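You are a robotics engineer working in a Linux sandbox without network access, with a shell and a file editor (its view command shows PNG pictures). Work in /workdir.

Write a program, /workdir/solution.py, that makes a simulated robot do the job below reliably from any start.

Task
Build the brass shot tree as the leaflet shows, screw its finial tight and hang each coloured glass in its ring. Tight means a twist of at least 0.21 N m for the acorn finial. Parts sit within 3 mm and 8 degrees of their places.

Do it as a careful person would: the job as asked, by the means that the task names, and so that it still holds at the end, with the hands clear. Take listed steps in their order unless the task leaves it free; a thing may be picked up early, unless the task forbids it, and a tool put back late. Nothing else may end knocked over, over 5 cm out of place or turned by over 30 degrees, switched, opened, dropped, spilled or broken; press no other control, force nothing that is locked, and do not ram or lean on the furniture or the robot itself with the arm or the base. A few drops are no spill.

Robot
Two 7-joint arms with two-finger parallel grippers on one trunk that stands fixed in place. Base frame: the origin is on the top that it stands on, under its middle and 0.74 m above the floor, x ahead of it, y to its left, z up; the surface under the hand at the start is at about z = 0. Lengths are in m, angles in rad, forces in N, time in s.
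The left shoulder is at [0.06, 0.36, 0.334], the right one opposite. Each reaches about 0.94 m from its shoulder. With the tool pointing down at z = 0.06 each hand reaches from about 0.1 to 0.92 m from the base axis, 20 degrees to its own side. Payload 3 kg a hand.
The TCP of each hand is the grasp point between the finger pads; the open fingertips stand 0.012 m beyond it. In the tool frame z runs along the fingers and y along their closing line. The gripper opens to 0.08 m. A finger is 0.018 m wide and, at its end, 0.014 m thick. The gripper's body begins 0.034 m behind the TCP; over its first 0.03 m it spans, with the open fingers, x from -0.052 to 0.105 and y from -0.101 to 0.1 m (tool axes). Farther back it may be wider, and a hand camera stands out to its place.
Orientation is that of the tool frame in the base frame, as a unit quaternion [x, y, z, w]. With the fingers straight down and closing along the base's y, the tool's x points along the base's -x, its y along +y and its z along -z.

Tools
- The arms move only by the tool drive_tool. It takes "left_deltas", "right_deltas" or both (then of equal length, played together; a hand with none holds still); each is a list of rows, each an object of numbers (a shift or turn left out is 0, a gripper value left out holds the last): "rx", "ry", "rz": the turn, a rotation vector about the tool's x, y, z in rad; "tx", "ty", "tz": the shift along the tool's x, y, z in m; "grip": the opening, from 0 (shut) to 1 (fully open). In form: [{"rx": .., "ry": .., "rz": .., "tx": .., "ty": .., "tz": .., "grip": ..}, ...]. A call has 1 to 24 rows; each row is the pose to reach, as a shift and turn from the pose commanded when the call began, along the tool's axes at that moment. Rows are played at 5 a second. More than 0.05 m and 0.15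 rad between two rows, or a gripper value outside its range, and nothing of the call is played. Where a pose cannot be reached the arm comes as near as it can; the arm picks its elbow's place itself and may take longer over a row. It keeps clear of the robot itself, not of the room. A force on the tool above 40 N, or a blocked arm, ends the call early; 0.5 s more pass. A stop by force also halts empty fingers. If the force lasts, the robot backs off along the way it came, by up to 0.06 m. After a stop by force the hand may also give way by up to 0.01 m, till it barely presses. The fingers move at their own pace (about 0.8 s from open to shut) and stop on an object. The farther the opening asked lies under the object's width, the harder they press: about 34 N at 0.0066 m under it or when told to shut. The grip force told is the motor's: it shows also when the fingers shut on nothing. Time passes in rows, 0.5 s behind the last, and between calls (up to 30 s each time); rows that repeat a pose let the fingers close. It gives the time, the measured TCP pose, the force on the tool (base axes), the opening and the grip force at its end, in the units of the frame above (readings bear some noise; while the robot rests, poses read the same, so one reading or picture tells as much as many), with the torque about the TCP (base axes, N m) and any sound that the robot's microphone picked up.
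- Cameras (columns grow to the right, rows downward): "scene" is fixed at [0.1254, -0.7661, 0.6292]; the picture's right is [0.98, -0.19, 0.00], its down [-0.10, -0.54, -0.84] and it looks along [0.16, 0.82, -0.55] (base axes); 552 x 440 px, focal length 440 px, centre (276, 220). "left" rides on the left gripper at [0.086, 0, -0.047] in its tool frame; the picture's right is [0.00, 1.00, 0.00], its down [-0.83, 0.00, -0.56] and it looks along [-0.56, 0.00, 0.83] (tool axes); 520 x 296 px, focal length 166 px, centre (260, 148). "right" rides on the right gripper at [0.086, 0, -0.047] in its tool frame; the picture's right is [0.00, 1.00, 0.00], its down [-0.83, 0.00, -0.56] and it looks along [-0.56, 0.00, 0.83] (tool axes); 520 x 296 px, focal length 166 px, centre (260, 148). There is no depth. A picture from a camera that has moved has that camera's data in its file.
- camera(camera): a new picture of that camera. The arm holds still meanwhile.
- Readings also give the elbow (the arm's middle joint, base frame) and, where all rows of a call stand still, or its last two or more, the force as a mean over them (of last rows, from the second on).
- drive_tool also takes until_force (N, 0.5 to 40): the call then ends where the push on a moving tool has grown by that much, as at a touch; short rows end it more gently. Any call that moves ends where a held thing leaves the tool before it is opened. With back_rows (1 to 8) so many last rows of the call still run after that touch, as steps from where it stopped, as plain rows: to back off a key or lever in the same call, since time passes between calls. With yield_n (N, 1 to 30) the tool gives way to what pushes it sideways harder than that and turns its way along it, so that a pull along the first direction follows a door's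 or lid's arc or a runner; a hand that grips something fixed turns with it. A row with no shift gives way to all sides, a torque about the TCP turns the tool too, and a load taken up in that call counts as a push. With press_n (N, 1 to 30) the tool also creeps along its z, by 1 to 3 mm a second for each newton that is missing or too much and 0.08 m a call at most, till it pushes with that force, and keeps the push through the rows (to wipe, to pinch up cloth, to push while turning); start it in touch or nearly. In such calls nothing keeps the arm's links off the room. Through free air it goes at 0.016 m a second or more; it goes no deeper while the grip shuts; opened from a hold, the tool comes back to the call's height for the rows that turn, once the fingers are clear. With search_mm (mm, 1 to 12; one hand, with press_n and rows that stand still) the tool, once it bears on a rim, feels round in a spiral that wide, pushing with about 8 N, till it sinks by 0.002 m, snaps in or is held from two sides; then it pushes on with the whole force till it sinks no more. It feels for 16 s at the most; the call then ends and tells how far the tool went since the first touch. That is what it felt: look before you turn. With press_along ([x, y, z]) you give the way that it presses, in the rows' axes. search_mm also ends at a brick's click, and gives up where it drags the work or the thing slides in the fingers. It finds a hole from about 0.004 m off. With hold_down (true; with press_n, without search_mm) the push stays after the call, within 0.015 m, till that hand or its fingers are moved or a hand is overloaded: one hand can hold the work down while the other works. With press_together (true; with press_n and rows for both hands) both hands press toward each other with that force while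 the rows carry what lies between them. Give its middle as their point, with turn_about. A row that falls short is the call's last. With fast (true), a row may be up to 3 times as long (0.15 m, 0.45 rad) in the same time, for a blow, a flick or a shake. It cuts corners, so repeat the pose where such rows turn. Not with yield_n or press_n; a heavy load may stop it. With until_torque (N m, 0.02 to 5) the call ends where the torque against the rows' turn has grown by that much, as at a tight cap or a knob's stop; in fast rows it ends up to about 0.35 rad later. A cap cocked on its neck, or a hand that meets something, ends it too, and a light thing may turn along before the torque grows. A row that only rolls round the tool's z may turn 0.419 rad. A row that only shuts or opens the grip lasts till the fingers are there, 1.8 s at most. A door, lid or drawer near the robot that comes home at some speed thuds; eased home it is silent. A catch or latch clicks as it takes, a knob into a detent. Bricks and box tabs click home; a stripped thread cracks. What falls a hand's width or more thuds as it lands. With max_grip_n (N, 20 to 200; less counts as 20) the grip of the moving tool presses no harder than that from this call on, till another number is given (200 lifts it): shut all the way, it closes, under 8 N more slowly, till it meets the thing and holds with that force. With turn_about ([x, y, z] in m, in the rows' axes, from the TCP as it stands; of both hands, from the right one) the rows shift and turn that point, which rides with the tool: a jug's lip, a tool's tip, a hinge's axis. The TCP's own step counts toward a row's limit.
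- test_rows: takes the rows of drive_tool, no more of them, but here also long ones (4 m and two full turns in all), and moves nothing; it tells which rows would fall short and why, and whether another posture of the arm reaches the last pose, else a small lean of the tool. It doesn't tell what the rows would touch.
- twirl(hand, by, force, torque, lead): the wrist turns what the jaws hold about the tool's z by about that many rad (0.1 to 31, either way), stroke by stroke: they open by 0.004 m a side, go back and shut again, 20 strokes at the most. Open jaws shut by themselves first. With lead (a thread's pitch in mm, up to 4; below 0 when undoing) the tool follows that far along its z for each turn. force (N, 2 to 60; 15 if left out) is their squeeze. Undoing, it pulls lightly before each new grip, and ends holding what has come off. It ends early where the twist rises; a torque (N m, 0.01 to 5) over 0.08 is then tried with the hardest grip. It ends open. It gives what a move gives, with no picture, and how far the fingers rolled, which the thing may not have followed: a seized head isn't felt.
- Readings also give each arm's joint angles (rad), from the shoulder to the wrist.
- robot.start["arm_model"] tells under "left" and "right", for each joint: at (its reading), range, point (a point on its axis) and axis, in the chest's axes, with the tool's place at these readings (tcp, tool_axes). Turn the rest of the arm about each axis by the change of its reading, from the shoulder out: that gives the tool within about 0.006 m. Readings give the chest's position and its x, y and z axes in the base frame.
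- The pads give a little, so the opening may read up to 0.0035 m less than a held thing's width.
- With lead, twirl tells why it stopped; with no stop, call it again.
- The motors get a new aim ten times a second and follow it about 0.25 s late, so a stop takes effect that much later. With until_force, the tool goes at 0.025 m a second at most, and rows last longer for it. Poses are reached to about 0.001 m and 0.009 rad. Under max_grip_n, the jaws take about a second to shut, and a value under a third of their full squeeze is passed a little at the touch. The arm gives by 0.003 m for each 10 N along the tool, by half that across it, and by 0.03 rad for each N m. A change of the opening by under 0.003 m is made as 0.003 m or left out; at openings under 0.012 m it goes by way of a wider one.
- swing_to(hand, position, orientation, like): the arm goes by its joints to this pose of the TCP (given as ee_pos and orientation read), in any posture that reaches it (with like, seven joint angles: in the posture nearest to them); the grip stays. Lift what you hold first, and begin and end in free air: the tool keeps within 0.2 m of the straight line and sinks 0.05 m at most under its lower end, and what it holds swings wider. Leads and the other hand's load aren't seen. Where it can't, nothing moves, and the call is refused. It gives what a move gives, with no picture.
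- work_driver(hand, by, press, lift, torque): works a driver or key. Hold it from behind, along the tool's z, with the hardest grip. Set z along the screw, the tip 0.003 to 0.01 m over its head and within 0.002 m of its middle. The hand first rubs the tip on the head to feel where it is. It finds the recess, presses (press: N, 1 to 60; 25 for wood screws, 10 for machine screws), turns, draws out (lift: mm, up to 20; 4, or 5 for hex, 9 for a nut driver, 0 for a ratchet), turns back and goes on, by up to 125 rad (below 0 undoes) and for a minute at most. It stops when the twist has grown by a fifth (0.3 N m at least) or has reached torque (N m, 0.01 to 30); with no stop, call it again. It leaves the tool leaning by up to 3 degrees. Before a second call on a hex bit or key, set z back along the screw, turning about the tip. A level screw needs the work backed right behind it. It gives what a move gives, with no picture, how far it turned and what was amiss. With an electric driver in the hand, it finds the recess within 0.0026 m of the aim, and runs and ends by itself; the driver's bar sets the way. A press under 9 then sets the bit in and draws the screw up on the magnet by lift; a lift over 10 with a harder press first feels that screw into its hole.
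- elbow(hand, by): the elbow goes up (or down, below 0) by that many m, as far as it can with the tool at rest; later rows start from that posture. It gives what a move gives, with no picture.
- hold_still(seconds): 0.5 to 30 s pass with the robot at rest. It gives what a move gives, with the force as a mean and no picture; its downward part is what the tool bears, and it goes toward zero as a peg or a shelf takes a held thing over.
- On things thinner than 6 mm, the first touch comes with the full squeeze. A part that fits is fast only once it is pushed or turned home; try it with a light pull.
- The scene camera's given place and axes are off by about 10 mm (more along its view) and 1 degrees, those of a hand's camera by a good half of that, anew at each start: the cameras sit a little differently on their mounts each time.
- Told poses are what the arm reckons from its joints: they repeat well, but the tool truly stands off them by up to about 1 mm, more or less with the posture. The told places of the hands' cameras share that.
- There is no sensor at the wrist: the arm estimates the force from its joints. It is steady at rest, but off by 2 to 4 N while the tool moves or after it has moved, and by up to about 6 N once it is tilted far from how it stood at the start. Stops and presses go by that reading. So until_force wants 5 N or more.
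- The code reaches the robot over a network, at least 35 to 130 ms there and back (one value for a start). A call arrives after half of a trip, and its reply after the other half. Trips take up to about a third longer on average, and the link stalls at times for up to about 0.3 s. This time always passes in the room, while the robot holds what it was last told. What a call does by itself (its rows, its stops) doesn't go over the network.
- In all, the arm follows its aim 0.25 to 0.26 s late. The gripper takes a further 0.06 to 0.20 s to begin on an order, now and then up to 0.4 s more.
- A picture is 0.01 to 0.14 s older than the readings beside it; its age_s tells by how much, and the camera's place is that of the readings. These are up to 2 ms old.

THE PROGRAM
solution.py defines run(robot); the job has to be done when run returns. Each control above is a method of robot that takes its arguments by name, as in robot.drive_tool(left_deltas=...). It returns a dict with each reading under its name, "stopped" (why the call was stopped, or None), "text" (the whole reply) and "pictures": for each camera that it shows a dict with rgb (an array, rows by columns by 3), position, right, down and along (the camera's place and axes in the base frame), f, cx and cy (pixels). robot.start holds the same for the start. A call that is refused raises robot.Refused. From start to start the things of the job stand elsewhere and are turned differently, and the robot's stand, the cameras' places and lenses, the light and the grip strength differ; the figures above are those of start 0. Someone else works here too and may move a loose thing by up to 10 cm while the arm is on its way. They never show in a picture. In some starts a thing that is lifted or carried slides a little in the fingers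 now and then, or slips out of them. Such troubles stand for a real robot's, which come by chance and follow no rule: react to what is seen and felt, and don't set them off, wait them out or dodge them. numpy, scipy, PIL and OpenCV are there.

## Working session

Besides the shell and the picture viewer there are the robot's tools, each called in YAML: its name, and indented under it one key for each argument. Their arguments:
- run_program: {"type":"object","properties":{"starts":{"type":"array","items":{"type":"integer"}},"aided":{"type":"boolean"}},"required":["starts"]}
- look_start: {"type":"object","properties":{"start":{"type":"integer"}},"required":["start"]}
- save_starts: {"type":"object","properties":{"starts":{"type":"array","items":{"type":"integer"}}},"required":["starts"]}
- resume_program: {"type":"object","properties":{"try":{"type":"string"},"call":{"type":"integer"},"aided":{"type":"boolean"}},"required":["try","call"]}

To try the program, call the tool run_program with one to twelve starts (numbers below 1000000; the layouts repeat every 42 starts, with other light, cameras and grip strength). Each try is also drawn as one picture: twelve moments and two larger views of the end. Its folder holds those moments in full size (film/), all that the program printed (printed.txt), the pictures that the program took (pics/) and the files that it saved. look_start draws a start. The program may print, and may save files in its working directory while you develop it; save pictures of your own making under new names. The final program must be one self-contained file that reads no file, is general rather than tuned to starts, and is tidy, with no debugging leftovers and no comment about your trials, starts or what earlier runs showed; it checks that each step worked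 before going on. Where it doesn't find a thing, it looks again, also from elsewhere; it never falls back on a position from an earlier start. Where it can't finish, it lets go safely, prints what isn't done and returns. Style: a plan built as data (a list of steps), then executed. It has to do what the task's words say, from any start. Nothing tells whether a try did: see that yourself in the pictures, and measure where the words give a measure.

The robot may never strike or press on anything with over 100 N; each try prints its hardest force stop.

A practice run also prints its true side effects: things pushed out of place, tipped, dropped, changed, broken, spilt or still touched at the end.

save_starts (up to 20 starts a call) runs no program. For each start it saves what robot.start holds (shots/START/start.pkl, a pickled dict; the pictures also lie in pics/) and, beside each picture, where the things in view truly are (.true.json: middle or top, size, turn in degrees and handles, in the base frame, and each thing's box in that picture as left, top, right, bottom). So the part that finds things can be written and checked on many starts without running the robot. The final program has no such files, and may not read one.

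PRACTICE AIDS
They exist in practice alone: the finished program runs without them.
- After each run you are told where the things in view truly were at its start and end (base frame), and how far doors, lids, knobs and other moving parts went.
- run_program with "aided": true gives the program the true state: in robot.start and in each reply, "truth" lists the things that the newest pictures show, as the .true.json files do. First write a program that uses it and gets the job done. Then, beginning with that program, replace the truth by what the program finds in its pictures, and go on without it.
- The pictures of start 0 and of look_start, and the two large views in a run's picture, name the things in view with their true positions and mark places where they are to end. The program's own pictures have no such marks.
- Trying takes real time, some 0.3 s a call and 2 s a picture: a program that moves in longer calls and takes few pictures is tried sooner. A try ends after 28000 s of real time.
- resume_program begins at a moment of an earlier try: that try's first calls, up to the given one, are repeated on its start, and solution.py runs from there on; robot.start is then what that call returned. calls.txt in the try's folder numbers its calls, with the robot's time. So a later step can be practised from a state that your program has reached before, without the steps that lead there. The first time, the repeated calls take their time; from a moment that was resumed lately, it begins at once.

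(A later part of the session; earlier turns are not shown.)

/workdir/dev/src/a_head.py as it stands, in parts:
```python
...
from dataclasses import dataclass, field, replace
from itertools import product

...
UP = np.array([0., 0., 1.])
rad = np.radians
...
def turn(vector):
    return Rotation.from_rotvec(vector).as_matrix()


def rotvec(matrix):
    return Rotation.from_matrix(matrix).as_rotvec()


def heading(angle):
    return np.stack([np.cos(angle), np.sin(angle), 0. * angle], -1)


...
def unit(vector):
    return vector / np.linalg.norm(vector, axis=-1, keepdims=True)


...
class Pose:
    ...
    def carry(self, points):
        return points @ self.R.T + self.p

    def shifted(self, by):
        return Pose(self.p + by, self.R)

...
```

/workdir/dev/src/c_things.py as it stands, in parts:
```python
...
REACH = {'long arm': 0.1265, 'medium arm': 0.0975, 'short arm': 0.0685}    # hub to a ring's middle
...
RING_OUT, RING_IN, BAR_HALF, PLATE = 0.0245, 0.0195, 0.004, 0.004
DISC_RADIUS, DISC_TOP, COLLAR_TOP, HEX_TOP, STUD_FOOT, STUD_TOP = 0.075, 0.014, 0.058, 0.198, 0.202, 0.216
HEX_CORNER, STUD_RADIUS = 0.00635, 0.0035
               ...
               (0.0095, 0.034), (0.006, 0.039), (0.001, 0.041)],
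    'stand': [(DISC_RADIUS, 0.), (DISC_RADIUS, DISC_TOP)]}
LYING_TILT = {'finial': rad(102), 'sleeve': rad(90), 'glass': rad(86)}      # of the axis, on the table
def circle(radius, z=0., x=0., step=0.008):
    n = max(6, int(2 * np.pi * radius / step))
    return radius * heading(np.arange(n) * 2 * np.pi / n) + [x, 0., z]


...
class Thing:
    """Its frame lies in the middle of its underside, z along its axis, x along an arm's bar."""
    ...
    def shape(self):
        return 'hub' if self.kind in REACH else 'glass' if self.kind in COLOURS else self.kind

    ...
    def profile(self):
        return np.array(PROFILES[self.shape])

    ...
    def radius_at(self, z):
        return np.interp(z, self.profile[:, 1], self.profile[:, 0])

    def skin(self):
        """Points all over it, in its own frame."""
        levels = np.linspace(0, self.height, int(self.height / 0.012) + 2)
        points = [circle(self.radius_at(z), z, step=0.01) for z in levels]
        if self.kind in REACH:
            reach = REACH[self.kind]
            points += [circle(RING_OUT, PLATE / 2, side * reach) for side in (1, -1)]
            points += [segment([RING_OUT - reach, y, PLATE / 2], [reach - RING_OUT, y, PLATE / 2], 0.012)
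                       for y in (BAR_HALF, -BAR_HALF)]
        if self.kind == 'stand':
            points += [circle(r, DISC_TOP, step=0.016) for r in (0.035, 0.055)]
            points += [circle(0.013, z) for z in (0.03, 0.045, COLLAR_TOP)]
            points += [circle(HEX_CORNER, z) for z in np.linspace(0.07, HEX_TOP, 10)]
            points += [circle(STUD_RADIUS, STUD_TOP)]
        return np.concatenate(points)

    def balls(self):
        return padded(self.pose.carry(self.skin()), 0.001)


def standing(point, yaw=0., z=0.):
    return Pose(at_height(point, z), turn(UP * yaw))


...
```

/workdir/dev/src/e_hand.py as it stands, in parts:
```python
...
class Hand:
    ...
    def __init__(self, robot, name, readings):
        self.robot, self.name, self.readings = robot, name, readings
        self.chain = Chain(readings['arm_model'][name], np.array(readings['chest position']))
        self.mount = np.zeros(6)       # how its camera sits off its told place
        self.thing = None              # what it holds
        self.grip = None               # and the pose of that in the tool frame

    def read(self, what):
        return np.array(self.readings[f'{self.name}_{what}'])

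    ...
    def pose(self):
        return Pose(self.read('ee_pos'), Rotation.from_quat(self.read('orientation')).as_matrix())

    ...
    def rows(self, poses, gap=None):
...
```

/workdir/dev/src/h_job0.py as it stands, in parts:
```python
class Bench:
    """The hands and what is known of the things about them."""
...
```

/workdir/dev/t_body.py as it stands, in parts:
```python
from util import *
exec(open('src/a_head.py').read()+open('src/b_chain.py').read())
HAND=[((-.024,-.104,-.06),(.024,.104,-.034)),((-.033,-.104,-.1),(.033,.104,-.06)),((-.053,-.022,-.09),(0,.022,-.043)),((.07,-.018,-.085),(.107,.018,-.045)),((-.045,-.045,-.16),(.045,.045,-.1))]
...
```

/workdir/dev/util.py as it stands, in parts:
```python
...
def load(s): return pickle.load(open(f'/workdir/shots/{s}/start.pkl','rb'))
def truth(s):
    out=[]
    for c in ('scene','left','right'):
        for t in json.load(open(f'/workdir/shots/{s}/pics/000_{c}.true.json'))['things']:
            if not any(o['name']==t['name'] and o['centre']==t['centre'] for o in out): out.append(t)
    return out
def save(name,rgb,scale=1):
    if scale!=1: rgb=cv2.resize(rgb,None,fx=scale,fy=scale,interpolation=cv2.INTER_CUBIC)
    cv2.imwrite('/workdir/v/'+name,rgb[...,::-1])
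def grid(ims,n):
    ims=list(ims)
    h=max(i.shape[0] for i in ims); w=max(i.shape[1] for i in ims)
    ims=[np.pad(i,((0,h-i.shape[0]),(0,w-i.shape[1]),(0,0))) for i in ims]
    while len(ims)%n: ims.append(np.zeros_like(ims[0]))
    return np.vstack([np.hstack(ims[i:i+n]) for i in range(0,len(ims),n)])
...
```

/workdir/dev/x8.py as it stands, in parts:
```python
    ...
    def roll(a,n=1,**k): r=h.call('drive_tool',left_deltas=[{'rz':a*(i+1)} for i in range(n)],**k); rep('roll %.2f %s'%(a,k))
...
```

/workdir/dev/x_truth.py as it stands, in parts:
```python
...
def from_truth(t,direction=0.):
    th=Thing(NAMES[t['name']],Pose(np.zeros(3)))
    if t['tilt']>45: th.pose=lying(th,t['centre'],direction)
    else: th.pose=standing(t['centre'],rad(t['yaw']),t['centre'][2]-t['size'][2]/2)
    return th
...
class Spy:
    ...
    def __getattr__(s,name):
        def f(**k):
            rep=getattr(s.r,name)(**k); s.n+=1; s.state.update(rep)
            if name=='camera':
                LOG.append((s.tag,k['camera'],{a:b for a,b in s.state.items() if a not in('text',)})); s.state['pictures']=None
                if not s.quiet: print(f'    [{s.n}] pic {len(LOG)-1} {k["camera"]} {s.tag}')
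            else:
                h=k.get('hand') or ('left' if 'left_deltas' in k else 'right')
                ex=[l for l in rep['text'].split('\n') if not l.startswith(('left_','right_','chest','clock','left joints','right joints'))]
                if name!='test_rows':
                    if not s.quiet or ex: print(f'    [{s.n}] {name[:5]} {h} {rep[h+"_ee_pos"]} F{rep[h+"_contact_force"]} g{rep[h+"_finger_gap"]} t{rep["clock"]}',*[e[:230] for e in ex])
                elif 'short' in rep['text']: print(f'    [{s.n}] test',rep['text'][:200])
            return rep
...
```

View /workdir/v/a.png

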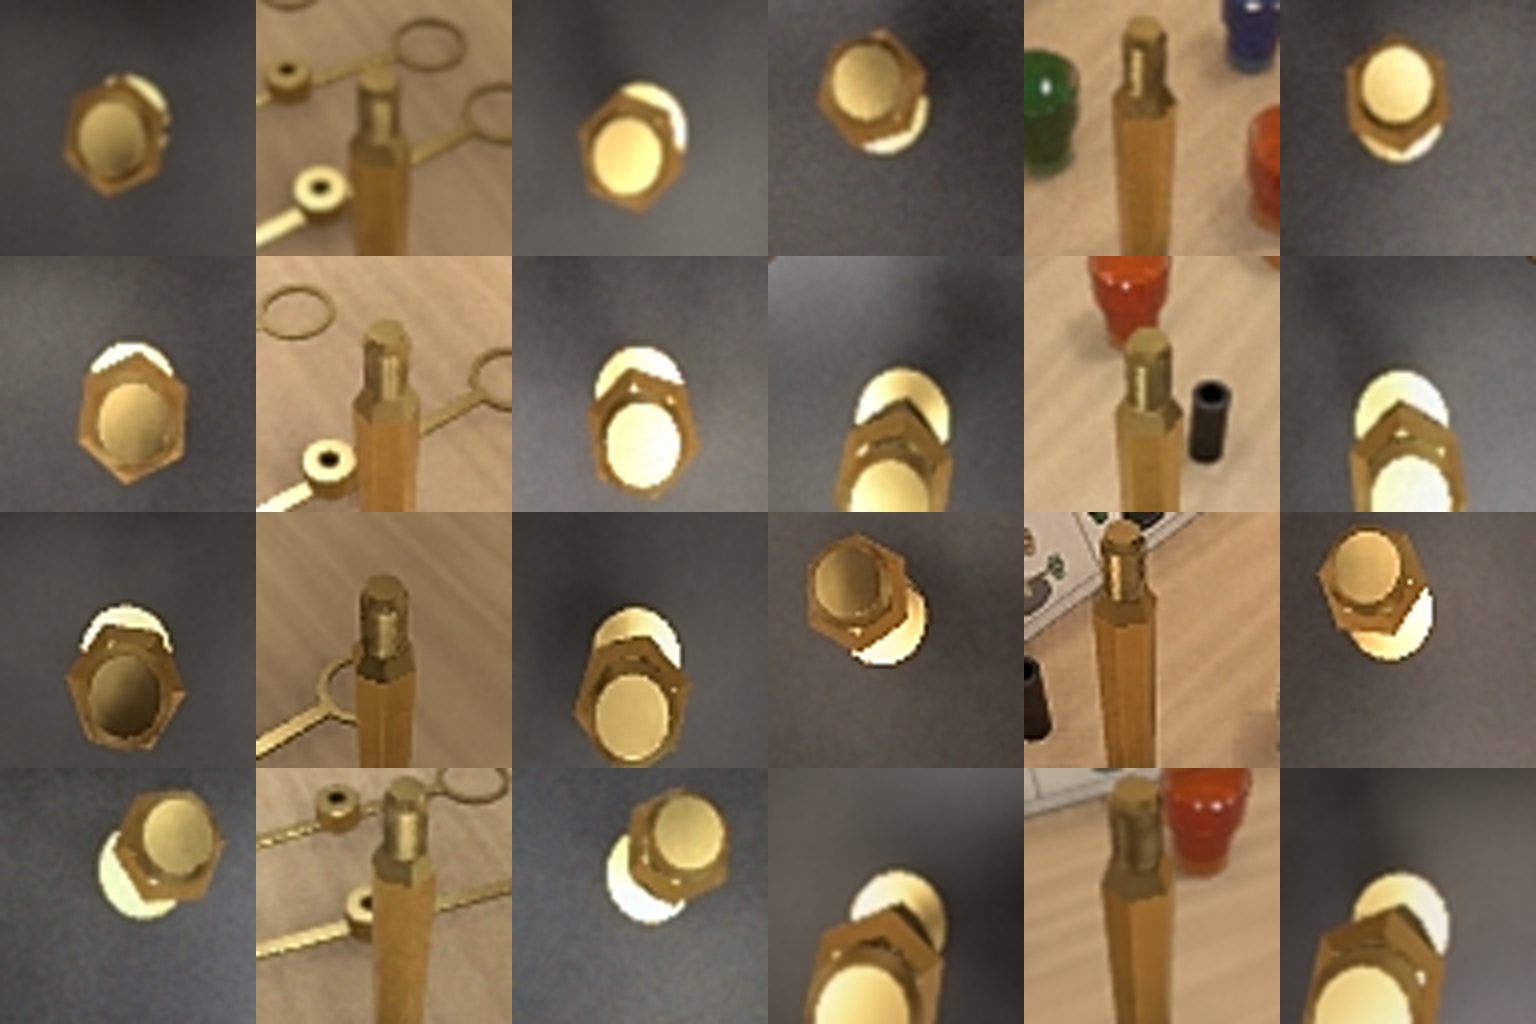

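```bash
cd /workdir/dev; python3 - <<'E'
s=open('src/c_things.py').read()
s=s.replace("""    'stand': [(DISC_RADIUS, 0.), (DISC_RADIUS, DISC_TOP)]}""","""    'stand': [(DISC_RADIUS, 0.), (DISC_RADIUS, DISC_TOP), (0.013, DISC_TOP + 1e-4), (0.013, COLLAR_TOP),
              (0.0055, COLLAR_TOP + 1e-4), (0.0055, HEX_TOP), (STUD_RADIUS, STUD_FOOT), (STUD_RADIUS, STUD_TOP)]}""")
s=s.replace("""            points += [circle(r, DISC_TOP, step=0.016) for r in (0.035, 0.055)]
            points += [circle(0.013, z) for z in (0.03, 0.045, COLLAR_TOP)]
            points += [circle(HEX_CORNER, z) for z in np.linspace(0.07, HEX_TOP, 10)]
            points += [circle(STUD_RADIUS, STUD_TOP)]
""","""            points += [circle(r, DISC_TOP, step=0.012) for r in (0.035, 0.055, DISC_RADIUS)]
""")
open('src/c_things.py','w').write(s)
s=open('src/a_head.py').read()
s=s.replace("from itertools import product","from functools import cached_property, lru_cache\nfrom itertools import product")
s=s.replace('''    def shifted(self, by):''','''    def local(self, points):
        return (points - self.p) @ self.R

    def shifted(self, by):''')
open('src/a_head.py','w').write(s)
s=open('src/e_hand.py').read()
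s=s.replace("""        self.mount = np.zeros(6)       # how its camera sits off its told place
""","""        self.mount = Pose(np.zeros(3))  # how its camera sits off its told place
        self.table_colour = None       # as its camera shows it
""")
open('src/e_hand.py','w').write(s)
E
cat > src/f1_edges.py <<'E'


# ------------------------------------------------------ the edges of the things

BORES = {'hub': 0.0062, 'sleeve': 0.0068}


def lathes(kind):
    """The round pieces of a thing: each a closed section (radius, height) and its place along x."""
    if kind == 'stand':
        return [([(0., 0.), (DISC_RADIUS, 0.), (DISC_RADIUS, DISC_TOP), (0., DISC_TOP)], 0.),
                ([(0., COLLAR_TOP - 0.004), (0.013, COLLAR_TOP - 0.004), (0.013, COLLAR_TOP), (0., COLLAR_TOP)], 0.),
                ([(0., STUD_FOOT), (STUD_RADIUS, STUD_FOOT), (STUD_RADIUS, STUD_TOP - 0.001),
                  (STUD_RADIUS - 0.0007, STUD_TOP), (0., STUD_TOP)], 0.)]
    thing = Thing(kind, None)
    bore = BORES.get(thing.shape, 0.)
    pieces = [([(bore, 0.), *thing.profile, (bore, thing.height)], 0.)]
    if kind == 'finial':
        pieces += [([(STUD_RADIUS, 0.), (STUD_RADIUS, 1e-4), (0., 1e-4), (0., 0.)][::-1], 0.)]
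    if kind in REACH:
        ring = [(RING_IN, 0.), (RING_OUT, 0.), (RING_OUT, PLATE), (RING_IN, PLATE)]
        pieces += [(ring, side * REACH[kind]) for side in (1, -1)]
    return pieces


def straight_edges(kind):
    """Each as its two ends and the normals of the two faces that meet in it."""
    if kind in REACH:
        return [([end * 0.016, side * BAR_HALF, z], [end * (REACH[kind] - RING_OUT - 0.002), side * BAR_HALF, z],
                 [0., side, 0.], [0., 0., np.sign(z - PLATE / 2)])
                for end, side, z in product((1, -1), (1, -1), (0., PLATE))]
    edges = []
    for angle in rad(np.arange(0, 360, 60)) if kind == 'stand' else ():
        corner, face = HEX_CORNER * heading(angle), heading(angle + rad(30))
        edges += [(corner + 0.07 * UP, corner + HEX_TOP * UP, face, heading(angle - rad(30))),
                  (corner + HEX_TOP * UP, HEX_CORNER * heading(angle + rad(60)) + HEX_TOP * UP, face, face + UP / 2)]
    return edges


@lru_cache(None)
def edge_table(kind, step):
    """Points on edges (place, direction, two normals, sharpness) and on round flanks."""
    edges, flanks = [], []
    for section, x in lathes(kind):
        section = np.array(section)
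        along = np.roll(section, -1, 0) - section
        normals = unit(along[:, ::-1] * [1, -1])
        for (radius, z), before, after, length in zip(section, np.roll(normals, 1, 0), normals, along):
            if radius > 0.002 and before[0] * after[1] - before[1] * after[0] > 0:
                n = int(np.clip(2 * np.pi * radius / step, 12, 72))
                edges += [[*(radius * out + [x, 0., z]), *np.cross(UP, out), *(before[0] * out + before[1] * UP),
                           *(after[0] * out + after[1] * UP), before @ after < 0.8]
                          for out in heading(np.arange(n) * 2 * np.pi / n)]
            if after[0] > 0.2 and length[1] > 0.0015 + 0.003 * (x != 0):
                n = int(np.linalg.norm(length) / step) + 1
                flanks += [[x, *((radius, z) + length * (k + 0.5) / n), *after, side]
                           for k in range(n) for side in (1, -1)]
    for a, b, first, second in straight_edges(kind):
        n = int(np.clip(np.linalg.norm(np.subtract(b, a)) / step, 4, 20))
        edges += [[*point, *unit(np.subtract(b, a)), *first, *second, True]
                  for point in np.linspace(a, b, 2 * n + 1)[1::2]]
    return np.array(edges, np.float32), np.array(flanks, np.float32)


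def outline(kind, eyes, step):
    """For each eye, in the thing's frame: edge points, their directions and which of them face it."""
    edges, flanks = edge_table(kind, step)
    eyes = eyes.astype(np.float32)
    first, second = (eyes @ n.T > (n * edges[:, :3]).sum(1) for n in (edges[:, 6:9], edges[:, 9:12]))
    shown = np.where(edges[:, 12] > 0, first | second, first ^ second)
    x, radius, z, out, up, side = flanks.T
    to_x, to_y = eyes[:, :1] - x, eyes[:, 1:2]
    cosine = (radius - up / out * (eyes[:, 2:] - z)) / (np.hypot(to_x, to_y) + 1e-9)
    angle = np.arctan2(to_y, to_x) + side * np.arccos(cosine.clip(-1, 1))
    c, s = np.cos(angle), np.sin(angle)
    every = (len(eyes), len(edges), 3)
    return (np.concatenate([np.broadcast_to(edges[:, :3], every),
                            np.stack([x + radius * c, radius * s, z + 0 * c], -1)], 1),
            np.concatenate([np.broadcast_to(edges[:, 3:6], every), np.stack([-up * c, -up * s, out + 0 * c], -1)], 1),
            np.concatenate([shown, np.abs(cosine) < 0.97], 1))


def hidden_by(thing, points, eye, margin):
    """Which points the thing, grown by a margin, hides from an eye."""
    points, eye = thing.pose.local(points), thing.pose.local(eye)
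    ray = eye - points
    levels = np.r_[thing.profile[:, 1] - 2e-4, thing.profile[:, 1] + 2e-4, thing.height - 7e-4, 7e-4, 5e-4, PLATE - 5e-4]
    nearest = -(points[:, :2] * ray[:, :2]).sum(1) / ((ray[:, :2] ** 2).sum(1) + 1e-12)
    share = np.column_stack([nearest, (levels - points[:, 2:]) / (ray[:, 2:] + 1e-12)])
    share = share.clip(0.001 / np.linalg.norm(ray, axis=1, keepdims=True), 1)
    x, y, z = np.moveaxis(points[:, None] + share[..., None] * ray[:, None], -1, 0)
    hit = (np.hypot(x, y) < thing.radius_at(z) + margin) & (abs(z - thing.height / 2) < thing.height / 2 + margin)
    if thing.kind in REACH:
        reach = REACH[thing.kind]
        ring = abs(np.hypot(abs(x) - reach, y) - (RING_OUT + RING_IN) / 2) < (RING_OUT - RING_IN) / 2 + margin
        bar = (abs(x) < reach - RING_IN - 0.001) & (abs(y) < BAR_HALF + margin)
        hit |= (ring | bar) & (abs(z - PLATE / 2) < PLATE / 2 + margin)
    return hit.any(1)


def hidden_by_balls(balls, points, eye):
    ray, centre = points - eye, balls[:, :3] - eye
    length = np.linalg.norm(ray, axis=1, keepdims=True)
    along = ray / length @ centre.T
    return (((centre ** 2).sum(1) - along ** 2 < balls[:, 3] ** 2) & (along > 0) & (along < length)).any(1)
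E
cat > src/f2_view.py <<'E'


# ------------------------------------------------------------------- pictures

FINGER = [[(x, y, z) for x in (-0.0095, 0.0095) for y, z in section] for section in (
    [(-0.0005, 0.0125), (0.0145, 0.0125), (0.017, -0.013), (-0.0005, -0.013)],
    [(0.004, -0.008), (0.016, 0.), (0.046, -0.04), (0.015, -0.04)])]


class View:
    """A picture from a hand's camera."""

    def __init__(self, hand, picture, bodies):
        self.hand, self.tool, self.gap, self.bodies = hand, hand.pose, hand.gap, bodies
        axes = np.column_stack([picture['right'], picture['down'], picture['along']])
        self.told = Pose(np.array(picture['position']), turn(rotvec(axes)))
        self.f, self.centre = picture['f'], np.array([picture['cx'], picture['cy']]) - 0.5
        self.rgb = np.asarray(picture['rgb'], np.float32)

    @property
    def camera(self):
        return self.told @ self.hand.mount

    def pixels(self, local):
        return self.centre + self.f * local[..., :2] / np.maximum(local[..., 2:], 1e-3)

    def project(self, points):
        return self.pixels(self.camera.local(points))

    def lookup(self, image, pixels):
        """An image's values at pixels, and which of these lie in the picture and beside the fingers."""
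        height, width = image.shape[:2]
        index = (pixels[..., 1] + 0.5).clip(0, height - 1).astype(int) * width \
            + (pixels[..., 0] + 0.5).clip(0, width - 1).astype(int)
        return image.reshape(height * width, *image.shape[2:])[index], self.open.ravel()[index]

    @cached_property
    def open(self):
        mask = np.zeros(self.rgb.shape[:2], np.uint8)
        mask[2:-2, 2:-2] = 1
        for piece, side in product(FINGER, (1, -1)):
            corners = self.project(self.tool.carry((np.array(piece) + [0., self.gap / 2, 0.]) * [1, side, 1]))
            cv2.fillConvexPoly(mask, cv2.convexHull(np.rint(corners).astype(np.int32)), 0)
        return cv2.erode(mask, np.ones((3, 3))) > 0

    @cached_property
    def tint(self):
        """Lightness, redness and yellowness against the table, as logarithms."""
        ratio = np.log((cv2.GaussianBlur(self.rgb, (0, 0), 0.7) + 8) / (self.hand.table_colour + 8))
        return (ratio @ np.array([[1 / 3, 1, 0], [1 / 3, -1, 1], [1 / 3, 0, -1]])).astype(np.float32)

    @cached_property
    def slopes(self):
        """How lightness and colour change along the columns and the rows."""
        mixed = self.rgb / self.hand.table_colour @ np.array([[1 / 3, 2, 0], [1 / 3, -2, 2], [1 / 3, 0, -2]])
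        mixed = cv2.GaussianBlur(mixed.astype(np.float32), (0, 0), 0.6)
        return [cv2.Scharr(mixed, -1, *order, scale=1 / 32) for order in ((1, 0), (0, 1))]

    @cached_property
    def lines(self):
        """The direction across the edge at each pixel, as a doubled angle; fine and coarse."""
        x, y = self.slopes
        xx, xy, yy = (x * x).sum(2), (x * y).sum(2), (y * y).sum(2)
        fine = np.dstack([xx - yy, 2 * xy]) / (xx + yy + 0.045 ** 2)[..., None]
        return fine, cv2.GaussianBlur(fine, (0, 0), 1.5)

    def across(self, points, directions):
        """Unit normals, in the picture, of edges given in the camera's frame."""
        run = directions[..., :2] * points[..., 2:] - points[..., :2] * directions[..., 2:]
        return run[..., ::-1] * [1, -1] / (np.linalg.norm(run, axis=-1, keepdims=True) + 1e-12)

    def agreement(self, kind, p, R, step=0.006, coarse=False):
        """For many poses of a thing: the summed agreement of its edges with the picture, and their number."""
        camera = self.camera
        p, R = camera.local(p).astype(np.float32), (R.transpose(0, 2, 1) @ camera.R).astype(np.float32)
        points, directions, shown = outline(kind, -(R @ p[..., None])[..., 0], step)
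        points, directions = points @ R + p[:, None], directions @ R
        x, y = np.moveaxis(self.across(points, directions), -1, 0)
        line, seen = self.lookup(self.lines[coarse], self.pixels(points))
        shown = shown & seen
        return (shown * (line[..., 0] * (x * x - y * y) + line[..., 1] * 2 * x * y)).sum(1), shown.sum(1)

    def edges(self, thing, others, step=0.003):
        """A thing's edge points that are in sight, in its own frame, with their pixels and normals."""
        camera = self.camera
        points, directions, shown = (a[0] for a in outline(thing.kind, thing.pose.local(camera.p)[None], step))
        world = thing.pose.carry(points)
        shown = shown & self.lookup(self.open, self.project(world))[1] & ~hidden_by(thing, world, camera.p, -4e-4)
        shown &= ~hidden_by_balls(self.bodies, world, camera.p)
        for other in others:
            shown &= ~hidden_by(other, world, camera.p, 0.001)
        local = camera.local(world[shown])
        return points[shown], self.pixels(local), self.across(local, directions[shown] @ thing.pose.R.T @ camera.R)

    def nearest_edges(self, pixels, normals, reach):
        """How far along each normal the picture has an edge, and how clear that is."""
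        offsets = np.arange(-reach - 0.5, reach + 0.6, 0.5)
        if not len(pixels):
            return np.zeros(0), np.zeros(0)
        line = (pixels[:, None] + offsets[:, None] * normals[:, None]).astype(np.float32)
        x, y = (cv2.remap(slope, line, None, cv2.INTER_CUBIC) for slope in self.slopes)
        nx, ny = normals.T[..., None, None]
        strength, skew = np.linalg.norm(x * nx + y * ny, axis=2), np.linalg.norm(y * nx - x * ny, axis=2)
        before, here, after = strength[:, :-2], strength[:, 1:-1], strength[:, 2:]
        clarity = (here ** 2 - 2 * skew[:, 1:-1] ** 2) / (here ** 2 + 0.05 ** 2) * (here >= before) * (here > after)
        best = np.arange(len(pixels)), (clarity * here ** 0.3 * np.exp(-(offsets[1:-1] / reach) ** 2)).argmax(1)
        shift = 0.25 * (before - after)[best] / np.minimum((before + after - 2 * here)[best], -1e-9)
        return offsets[1:-1][best[1]] + shift.clip(-0.25, 0.25), clarity[best].clip(0, None)
E
cat > vt.py <<'E'
# offline vision test bed
import pickle,glob,time,sys,copy
SRC=''.join(open(f).read() for f in sorted(glob.glob('/workdir/dev/src/*.py')))
exec(SRC); exec(open('/workdir/dev/x_truth.py').read())
from util import save,grid
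np.set_printoptions(precision=3,suppress=True,linewidth=170)
def load_run(run):
    L=pickle.load(open(f'/workdir/runs/{run}/log.pkl','rb')); n=int(run.split('start')[1])
    class R: start=dict(pickle.load(open(f'/workdir/shots/{n%42}/start.pkl','rb')))
    if 'arm_model' in L[0][2]: R.start.update(L[0][2])
    b=Bench(R); V=[]
    for tag,c,s in L:
        if c=='scene': continue
        b.hands[0].readings.update(s); h=b.hands[c=='right']
        v=View(h,s['pictures'][c],np.concatenate([b.trunk,b.other(h).balls()])); v.tag=tag; v.truth=s.get('truth'); V.append(v)
    return b,V
def overlay(v,things,scale=3,box=None,reach=2):
    im=cv2.resize(v.rgb.astype(np.uint8),None,fx=scale,fy=scale,interpolation=cv2.INTER_CUBIC)
    m=cv2.resize(v.open.astype(np.uint8),None,fx=scale,fy=scale,interpolation=cv2.INTER_NEAREST); im[cv2.Canny(m*255,50,100)>0]=(255,0,255)
    for t in things:
        pts,px,n=v.edges(t,[o for o in things if o is not t]); d,c=v.nearest_edges(px,n,reach)
        for q,cc in zip(px,c): cv2.circle(im,tuple(np.rint((q+0.5)*scale-0.5).astype(int)),max(1,scale//4),(0,255,255) if cc>0.4 else (255,0,0),-1 if scale>3 else 0) if scale>2 else im.__setitem__(tuple(np.rint((q[::-1]+0.5)*scale-0.5).astype(int)),(0,255,255))
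    if box is not None:
        u,w=np.rint(v.project(np.array(box[0]))).astype(int); r=box[1]
        im=np.pad(im,((400*scale,)*2,(400*scale,)*2,(0,0)))[(400+w-r)*scale:(400+w+r)*scale,(400+u-r)*scale:(400+u+r)*scale]
    return np.ascontiguousarray(im[::-1,::-1])
E
cat > src/f3_fit.py <<'E'


# -------------------------------------------------------------------- fitting

def nudged(pose, x, pivot=np.zeros(3)):
    """A pose shifted along, and turned about, its own axes through a pivot."""
    R = turn(x[3:])
    return pose @ Pose(x[:3] + pivot - R @ pivot, R)


def matches(view, thing, others, reach):
    """Edge points of a thing with the pixels at which the picture has them, their normals and weights."""
    points, pixels, normals = view.edges(thing, others)
    offset, clarity = view.nearest_edges(pixels, normals, reach)
    spacing = np.minimum(1, 0.003 * view.f / np.linalg.norm(thing.pose.carry(points) - view.camera.p, axis=1) / 2.5)
    good = clarity > 0.3
    return (points[good], (pixels + offset[:, None] * normals)[good], normals[good],
            (clarity * np.sqrt(spacing))[good])


def misfit(view, pose, match):
    points, pixels, normals, weights = match
    return ((view.project(pose.carry(points)) - pixels) * normals).sum(1) * weights


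def softened(errors, scale):
    """Makes large errors count little."""
    return np.sign(errors) * scale * np.sqrt(np.log1p((errors / scale) ** 2))


def solve(errors, n):
    """The parameters, in units of their spread, that make some errors in pixels least."""
    return least_squares(lambda x: np.r_[errors(x) / 0.5, x], np.zeros(n), diff_step=None, xtol=1e-3, ftol=1e-4).x
E
cat > /tmp/q.py <<'E'
exec(open('/workdir/dev/vt.py').read())
def table_colour(views):
    X=np.stack(np.meshgrid(np.arange(0.15,0.5,0.01),np.arange(-0.3,0.45,0.01),[0.]),-1).reshape(-1,3)
    return np.median(np.concatenate([c[ok] for c,ok in (v.lookup(v.rgb,v.project(X)) for v in views)]),0)
SP=np.r_[[0.005]*3,[rad(0.7)]*3]
def calibrate(hands,V,S,reaches,sel=None):
    for reach in reaches:
        for v in V: v.__dict__.pop('open',None)
        M=[matches(v,S,[],reach) for v in V]
        if sel: M=[tuple(a[sel(m[0])] for a in m) for m in M]
        m0=[np.r_[h.mount.p,rotvec(h.mount.R)] for h in hands]; p0=S.pose
        def err(x):
            for k,h in enumerate(hands):
                y=m0[k]+x[3+6*k:9+6*k]*SP; h.mount=Pose(y[:3],turn(y[3:]))
            S.pose=nudged(p0,np.array([x[0]*0.01,x[1]*0.01,0,0,0,x[2]*0.1]))
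            return softened(np.concatenate([misfit(v,S.pose,m) for v,m in zip(V,M)]),reach/3)
        x=solve(err,15); e=err(x)
        print(reach,len(e),'rms %.2f'%e.std(),S.pose.p*1e3,'%.1f'%np.degrees(S.yaw),*[np.r_[h.mount.p*1e3,np.degrees(rotvec(h.mount.R))].round(2) for h in hands])
ims=[]
for run in ('017_start0','017_start7','017_start11','017_start34'):
    b,V=load_run(run); T=pickle.load(open(f'../runs/{run}/truth.pkl','rb')); S=from_truth([t for t in T if t['name']=='tree stand'][0]); print(run,S.pose.p,np.degrees(S.yaw))
    for h in b.hands: h.table_colour=table_colour([v for v in V if v.hand is h])
    t=time.time(); calibrate(b.hands,V,S,(10,6,3,2),lambda p:p[:,2]<0.02); calibrate(b.hands,V,S,(4,2,1.5)); print(time.time()-t)
    ims+=[overlay(V[i],[S],4,(S.pose.p+0.2*UP,32)) for i in (4,5,6,11,12,13)]
save('a.png',grid(ims,6))
E
python3 /tmp/q.py
```

```text
Traceback (most recent call last):
  File "/tmp/q.py", line 1, in <module>
    exec(open('/workdir/dev/vt.py').read())
    ~~~~^^^^^^^^^^^^^^^^^^^^^^^^^^^^^^^^^^^
  File "<string>", line 5, in <module>
ModuleNotFoundError: No module named 'util'
```

View /workdir/v/a.png

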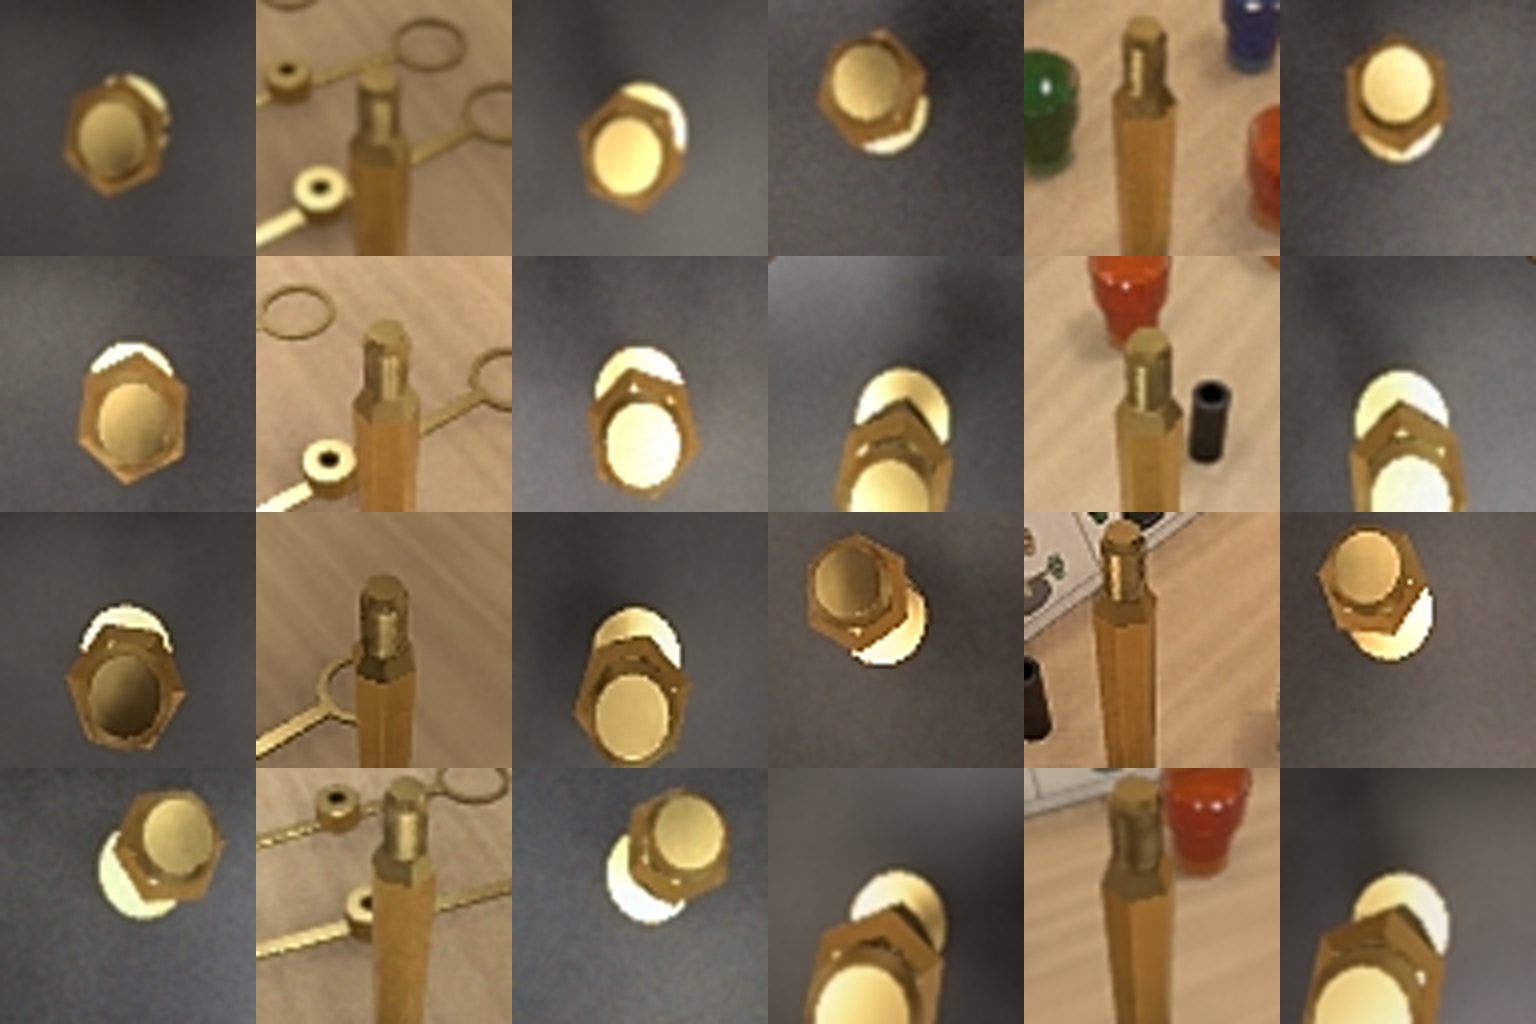

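```bash
cd /workdir/dev; sed -i 's/^from util import/sys.path.insert(0,"\/workdir\/dev"); from util import/' vt.py; python3 /tmp/q.py
```

```text
017_start0 [0.285 0.044 0.   ] -88.0
10 1235 rms 0.51 [285.703  43.755   0.   ] -95.6 [-0.2  -6.09  1.36 -0.01 -0.28 -0.88] [-1.77  2.68 -2.2  -0.05  0.11  0.19]
6 1262 rms 0.39 [285.78   43.518   0.   ] -100.9 [-0.68 -4.53  1.27  0.29 -0.23 -0.92] [-1.5   2.99 -2.69 -0.01  0.04  0.17]
3 1262 rms 0.29 [285.664  43.38    0.   ] -95.7 [-0.86 -4.96  1.36  0.24 -0.23 -0.89] [-1.15  2.33 -2.43 -0.08 -0.01  0.16]
2 1261 rms 0.25 [285.646  43.39    0.   ] -89.6 [-0.73 -5.35  1.66  0.2  -0.26 -0.88] [-1.2   2.24 -2.04 -0.07 -0.01  0.18]
4 2745 rms 0.52 [285.528  43.492   0.   ] -94.5 [-0.81 -4.64  1.47  0.29 -0.25 -0.9 ] [-1.17  2.83 -1.83  0.03  0.02  0.14]
2 2606 rms 0.34 [285.57   43.537   0.   ] -89.5 [-0.83 -4.4   1.46  0.33 -0.24 -0.89] [-1.28  2.95 -1.93  0.05  0.01  0.19]
1.5 2535 rms 0.28 [285.571  43.548   0.   ] -94.9 [-0.8  -4.38  1.55  0.34 -0.23 -0.91] [-1.31  2.91 -1.9   0.04  0.03  0.17]
1.170408010482788
017_start7 [ 0.287 -0.028  0.   ] -92.0
10 1253 rms 0.55 [287.146 -28.17    0.   ] -99.3 [-0.13  3.25  5.72 -0.82  0.23  0.18] [-0.64  1.73  2.96 -0.25  0.58  0.39]
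6 1246 rms 0.43 [287.434 -27.985   0.   ] -99.2 [-0.73  4.72  7.41 -0.69  0.4   0.22] [-0.44  2.6   2.48 -0.19  0.51  0.36]
3 1245 rms 0.25 [287.474 -28.122   0.   ] -97.8 [-0.34  4.38  8.09 -0.75  0.41  0.21] [-0.18  2.48  2.79 -0.18  0.43  0.37]
2 1242 rms 0.21 [287.485 -28.101   0.   ] -100.9 [-0.28  4.37  8.32 -0.74  0.43  0.18] [-0.26  2.37  3.04 -0.18  0.43  0.4 ]
4 2830 rms 0.51 [287.368 -28.175   0.   ] -99.3 [-0.39  4.55  8.44 -0.72  0.44  0.21] [-0.24  2.83  3.21 -0.09  0.43  0.44]
2 2736 rms 0.32 [287.399 -28.153   0.   ] -96.0 [-0.33  4.48  8.57 -0.71  0.43  0.18] [-0.14  2.78  3.25 -0.1   0.41  0.42]
1.5 2672 rms 0.25 [287.406 -28.157   0.   ] -93.7 [-0.3   4.55  8.5  -0.7   0.43  0.16] [-0.12  2.8   3.07 -0.1   0.41  0.4 ]
0.8630316257476807
017_start11 [0.365 0.036 0.   ] 176.0
10 1241 rms 0.53 [365.737  36.043   0.   ] 172.1 [-3.51 -6.35 -0.78 -0.23 -0.29  0.34] [-0.87  4.45  3.72  0.17  0.19 -0.37]
6 1257 rms 0.37 [365.698  35.797   0.   ] 172.2 [-3.84 -7.17 -0.45 -0.31 -0.35  0.45] [-1.13  4.69  4.71  0.22  0.22 -0.38]
3 1251 rms 0.28 [365.662  35.766   0.   ] 172.1 [-3.84 -7.37 -0.38 -0.33 -0.37  0.48] [-0.86  4.5   4.99  0.22  0.16 -0.36]
2 1251 rms 0.24 [365.588  35.717   0.   ] 172.5 [-3.87 -7.44 -0.39 -0.34 -0.38  0.5 ] [-0.69  4.21  5.3   0.21  0.15 -0.34]
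4 2903 rms 0.51 [365.447  35.727   0.   ] 174.3 [-3.82 -6.79  0.04 -0.23 -0.41  0.52] [-0.41  3.66  5.3   0.15  0.13 -0.37]
2 2815 rms 0.31 [365.463  35.78    0.   ] 177.5 [-3.79 -6.6   0.09 -0.19 -0.42  0.49] [-0.4   3.42  5.42  0.11  0.14 -0.4 ]
1.5 2747 rms 0.27 [365.486  35.755   0.   ] 177.8 [-3.71 -6.29 -0.02 -0.15 -0.43  0.49] [-0.36  3.47  5.26  0.11  0.13 -0.4 ]
0.8448009490966797
017_start34 [0.314 0.228 0.   ] -99.0
10 1083 rms 0.56 [313.738 228.269   0.   ] -99.0 [-4.94 -2.71 13.33 -0.44  0.93  0.63] [ 4.9  -4.74 -0.3   0.24 -0.16 -0.  ]
6 1093 rms 0.48 [313.795 228.335   0.   ] -100.2 [-4.9  -1.56 16.86 -0.11  1.    0.46] [ 5.26 -5.51  0.18  0.14 -0.2   0.01]
3 1084 rms 0.30 [313.677 228.043   0.   ] -104.4 [-3.   -0.76 19.27  0.12  0.72  0.33] [ 5.15 -6.3   1.35  0.12 -0.18  0.06]
2 1081 rms 0.22 [313.595 227.903   0.   ] -98.6 [-2.74 -1.22 19.83  0.08  0.64  0.33] [ 4.8  -6.75  2.28  0.13 -0.11  0.11]
4 2612 rms 0.51 [313.646 228.092   0.   ] -100.1 [-3.05 -1.01 18.82  0.04  0.7   0.39] [ 5.05 -5.98  1.61  0.22 -0.16  0.12]
2 2528 rms 0.33 [313.623 228.05    0.   ] -100.3 [-3.13 -0.97 18.61  0.03  0.7   0.41] [ 5.05 -5.89  1.55  0.24 -0.16  0.11]
1.5 2477 rms 0.28 [313.607 228.004   0.   ] -101.3 [-3.22 -0.97 18.53  0.03  0.72  0.41] [ 5.04 -5.77  1.55  0.26 -0.16  0.1 ]
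0.9553661346435547
```

```bash
cd /workdir/dev; python3 - <<'E'
s=open('/tmp/q.py').read()
s=s.replace("0,0,0,x[2]*0.1]","0,0,0,0]").replace("print(reach,","if reach<=2: print(reach,")
s=s.replace("calibrate(b.hands,V,S,(4,2,1.5));","""calibrate(b.hands,V,S,(4,),lambda p:np.hypot(p[:,0],p[:,1])<0.004+(p[:,2]<0.06)); 
    def hexyaw():
        Y=rad(np.arange(0,60,0.5)); y0=S.yaw; sc=[]
        for y in Y:
            S.pose=standing(S.pose.p,y); row=[]
            for v in V:
                if v.tag=='survey': continue
                pts,px,n=v.edges(S,[]); k=(np.abs(np.hypot(pts[:,0],pts[:,1])-0.006)<0.0006)&(pts[:,2]>0.197); d,c=v.nearest_edges(px[k],n[k],1.5); row.append((c*np.exp(-(d/0.7)**2)).sum())
            sc.append(row)
        sc=np.array(sc); print('hex',np.degrees(Y[sc.sum(1).argmax()]),np.degrees(Y[sc.argmax(0)]),'true',np.degrees(from_truth([t for t in T if t['name']=='tree stand'][0]).yaw)%60, sc.sum(1).max()/sc.sum(1).min()); S.pose=standing(S.pose.p,Y[sc.sum(1).argmax()])
    hexyaw(); calibrate(b.hands,V,S,(2,1.5)); hexyaw();""")
open('/tmp/q.py','w').write(s)
E
python3 /tmp/q.py
```

```text
017_start0 [0.285 0.044 0.   ] -88.0
2 1249 rms 0.26 [285.722  43.417   0.   ] -88.0 [-1.2  -4.44  0.51  0.28 -0.17 -0.86] [-0.79  3.33 -3.07  0.04 -0.09  0.17]
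hex 32.0 [32.5 30.  34.  32.   8.5 31. ] true 32.0 2.473850728084754
2 2648 rms 0.34 [285.528  43.328   0.   ] 32.0 [-0.98 -4.32  0.97  0.31 -0.22 -0.89] [-0.83  2.89 -2.41  0.04 -0.06  0.15]
1.5 2558 rms 0.28 [285.513  43.327   0.   ] 32.0 [-0.99 -4.31  0.93  0.31 -0.22 -0.88] [-0.85  2.93 -2.51  0.04 -0.06  0.15]
hex 31.0 [30.5 30.  33.  33.  10.  30.5] true 32.0 2.653611454097497
2.9540088176727295
017_start7 [ 0.287 -0.028  0.   ] -92.0
2 1239 rms 0.21 [287.506 -28.093   0.   ] -92.0 [-0.43  4.56  8.03 -0.73  0.45  0.19] [-0.14  2.63  2.77 -0.16  0.4   0.4 ]
hex 30.5 [26.5 32.  30.5 30.5 31.5 21.5] true 28.0 2.497407963812266
2 2745 rms 0.31 [287.398 -28.169   0.   ] 30.5 [-0.49  4.55  8.35 -0.71  0.46  0.17] [-0.12  2.87  3.1  -0.09  0.41  0.42]
1.5 2660 rms 0.25 [287.4   -28.144   0.   ] 30.5 [-0.46  4.6   8.32 -0.7   0.46  0.16] [-0.09  2.87  3.01 -0.1   0.4   0.42]
hex 30.5 [26.5 35.5 33.  30.  31.5 20. ] true 28.0 2.7585215982754145
3.3035740852355957
017_start11 [0.365 0.036 0.   ] 176.0
2 1250 rms 0.24 [365.579  35.705   0.   ] 176.0 [-3.93 -7.43 -0.4  -0.34 -0.38  0.51] [-0.67  4.09  5.31  0.19  0.15 -0.34]
hex 53.5 [48.5  2.5  8.  45.5 55.5 54. ] true 56.0 2.3125504220655553
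2 2818 rms 0.32 [365.512  35.749   0.   ] 53.5 [-3.83 -6.64 -0.12 -0.21 -0.4   0.48] [-0.37  3.58  5.35  0.14  0.13 -0.4 ]
1.5 2766 rms 0.27 [365.534  35.779   0.   ] 53.5 [-3.78 -6.53 -0.16 -0.19 -0.41  0.47] [-0.32  3.43  5.27  0.1   0.12 -0.41]
hex 55.5 [52.  55.5 14.5 55.  57.5 56.5] true 56.0 2.232056739099446
3.403655767440796
017_start34 [0.314 0.228 0.   ] -99.0
2 1076 rms 0.23 [313.659 227.94    0.   ] -99.0 [-3.15 -0.51 18.67  0.11  0.73  0.35] [ 5.21 -5.63  1.42  0.27 -0.19  0.09]
hex 18.5 [19.  14.5 18.  19.  25.  16.5] true 21.0 3.16531182930753
2 2506 rms 0.33 [313.649 228.015   0.   ] 18.5 [-3.26 -0.94 18.57  0.03  0.73  0.42] [ 5.05 -5.92  1.51  0.23 -0.17  0.1 ]
1.5 2460 rms 0.28 [313.624 227.995   0.   ] 18.5 [-3.27 -0.94 18.53  0.03  0.73  0.42] [ 5.04 -5.78  1.54  0.26 -0.16  0.1 ]
hex 19.0 [22.  16.  21.  18.5 25.5 16. ] true 21.0 2.9041641019279223
3.3687522411346436
```

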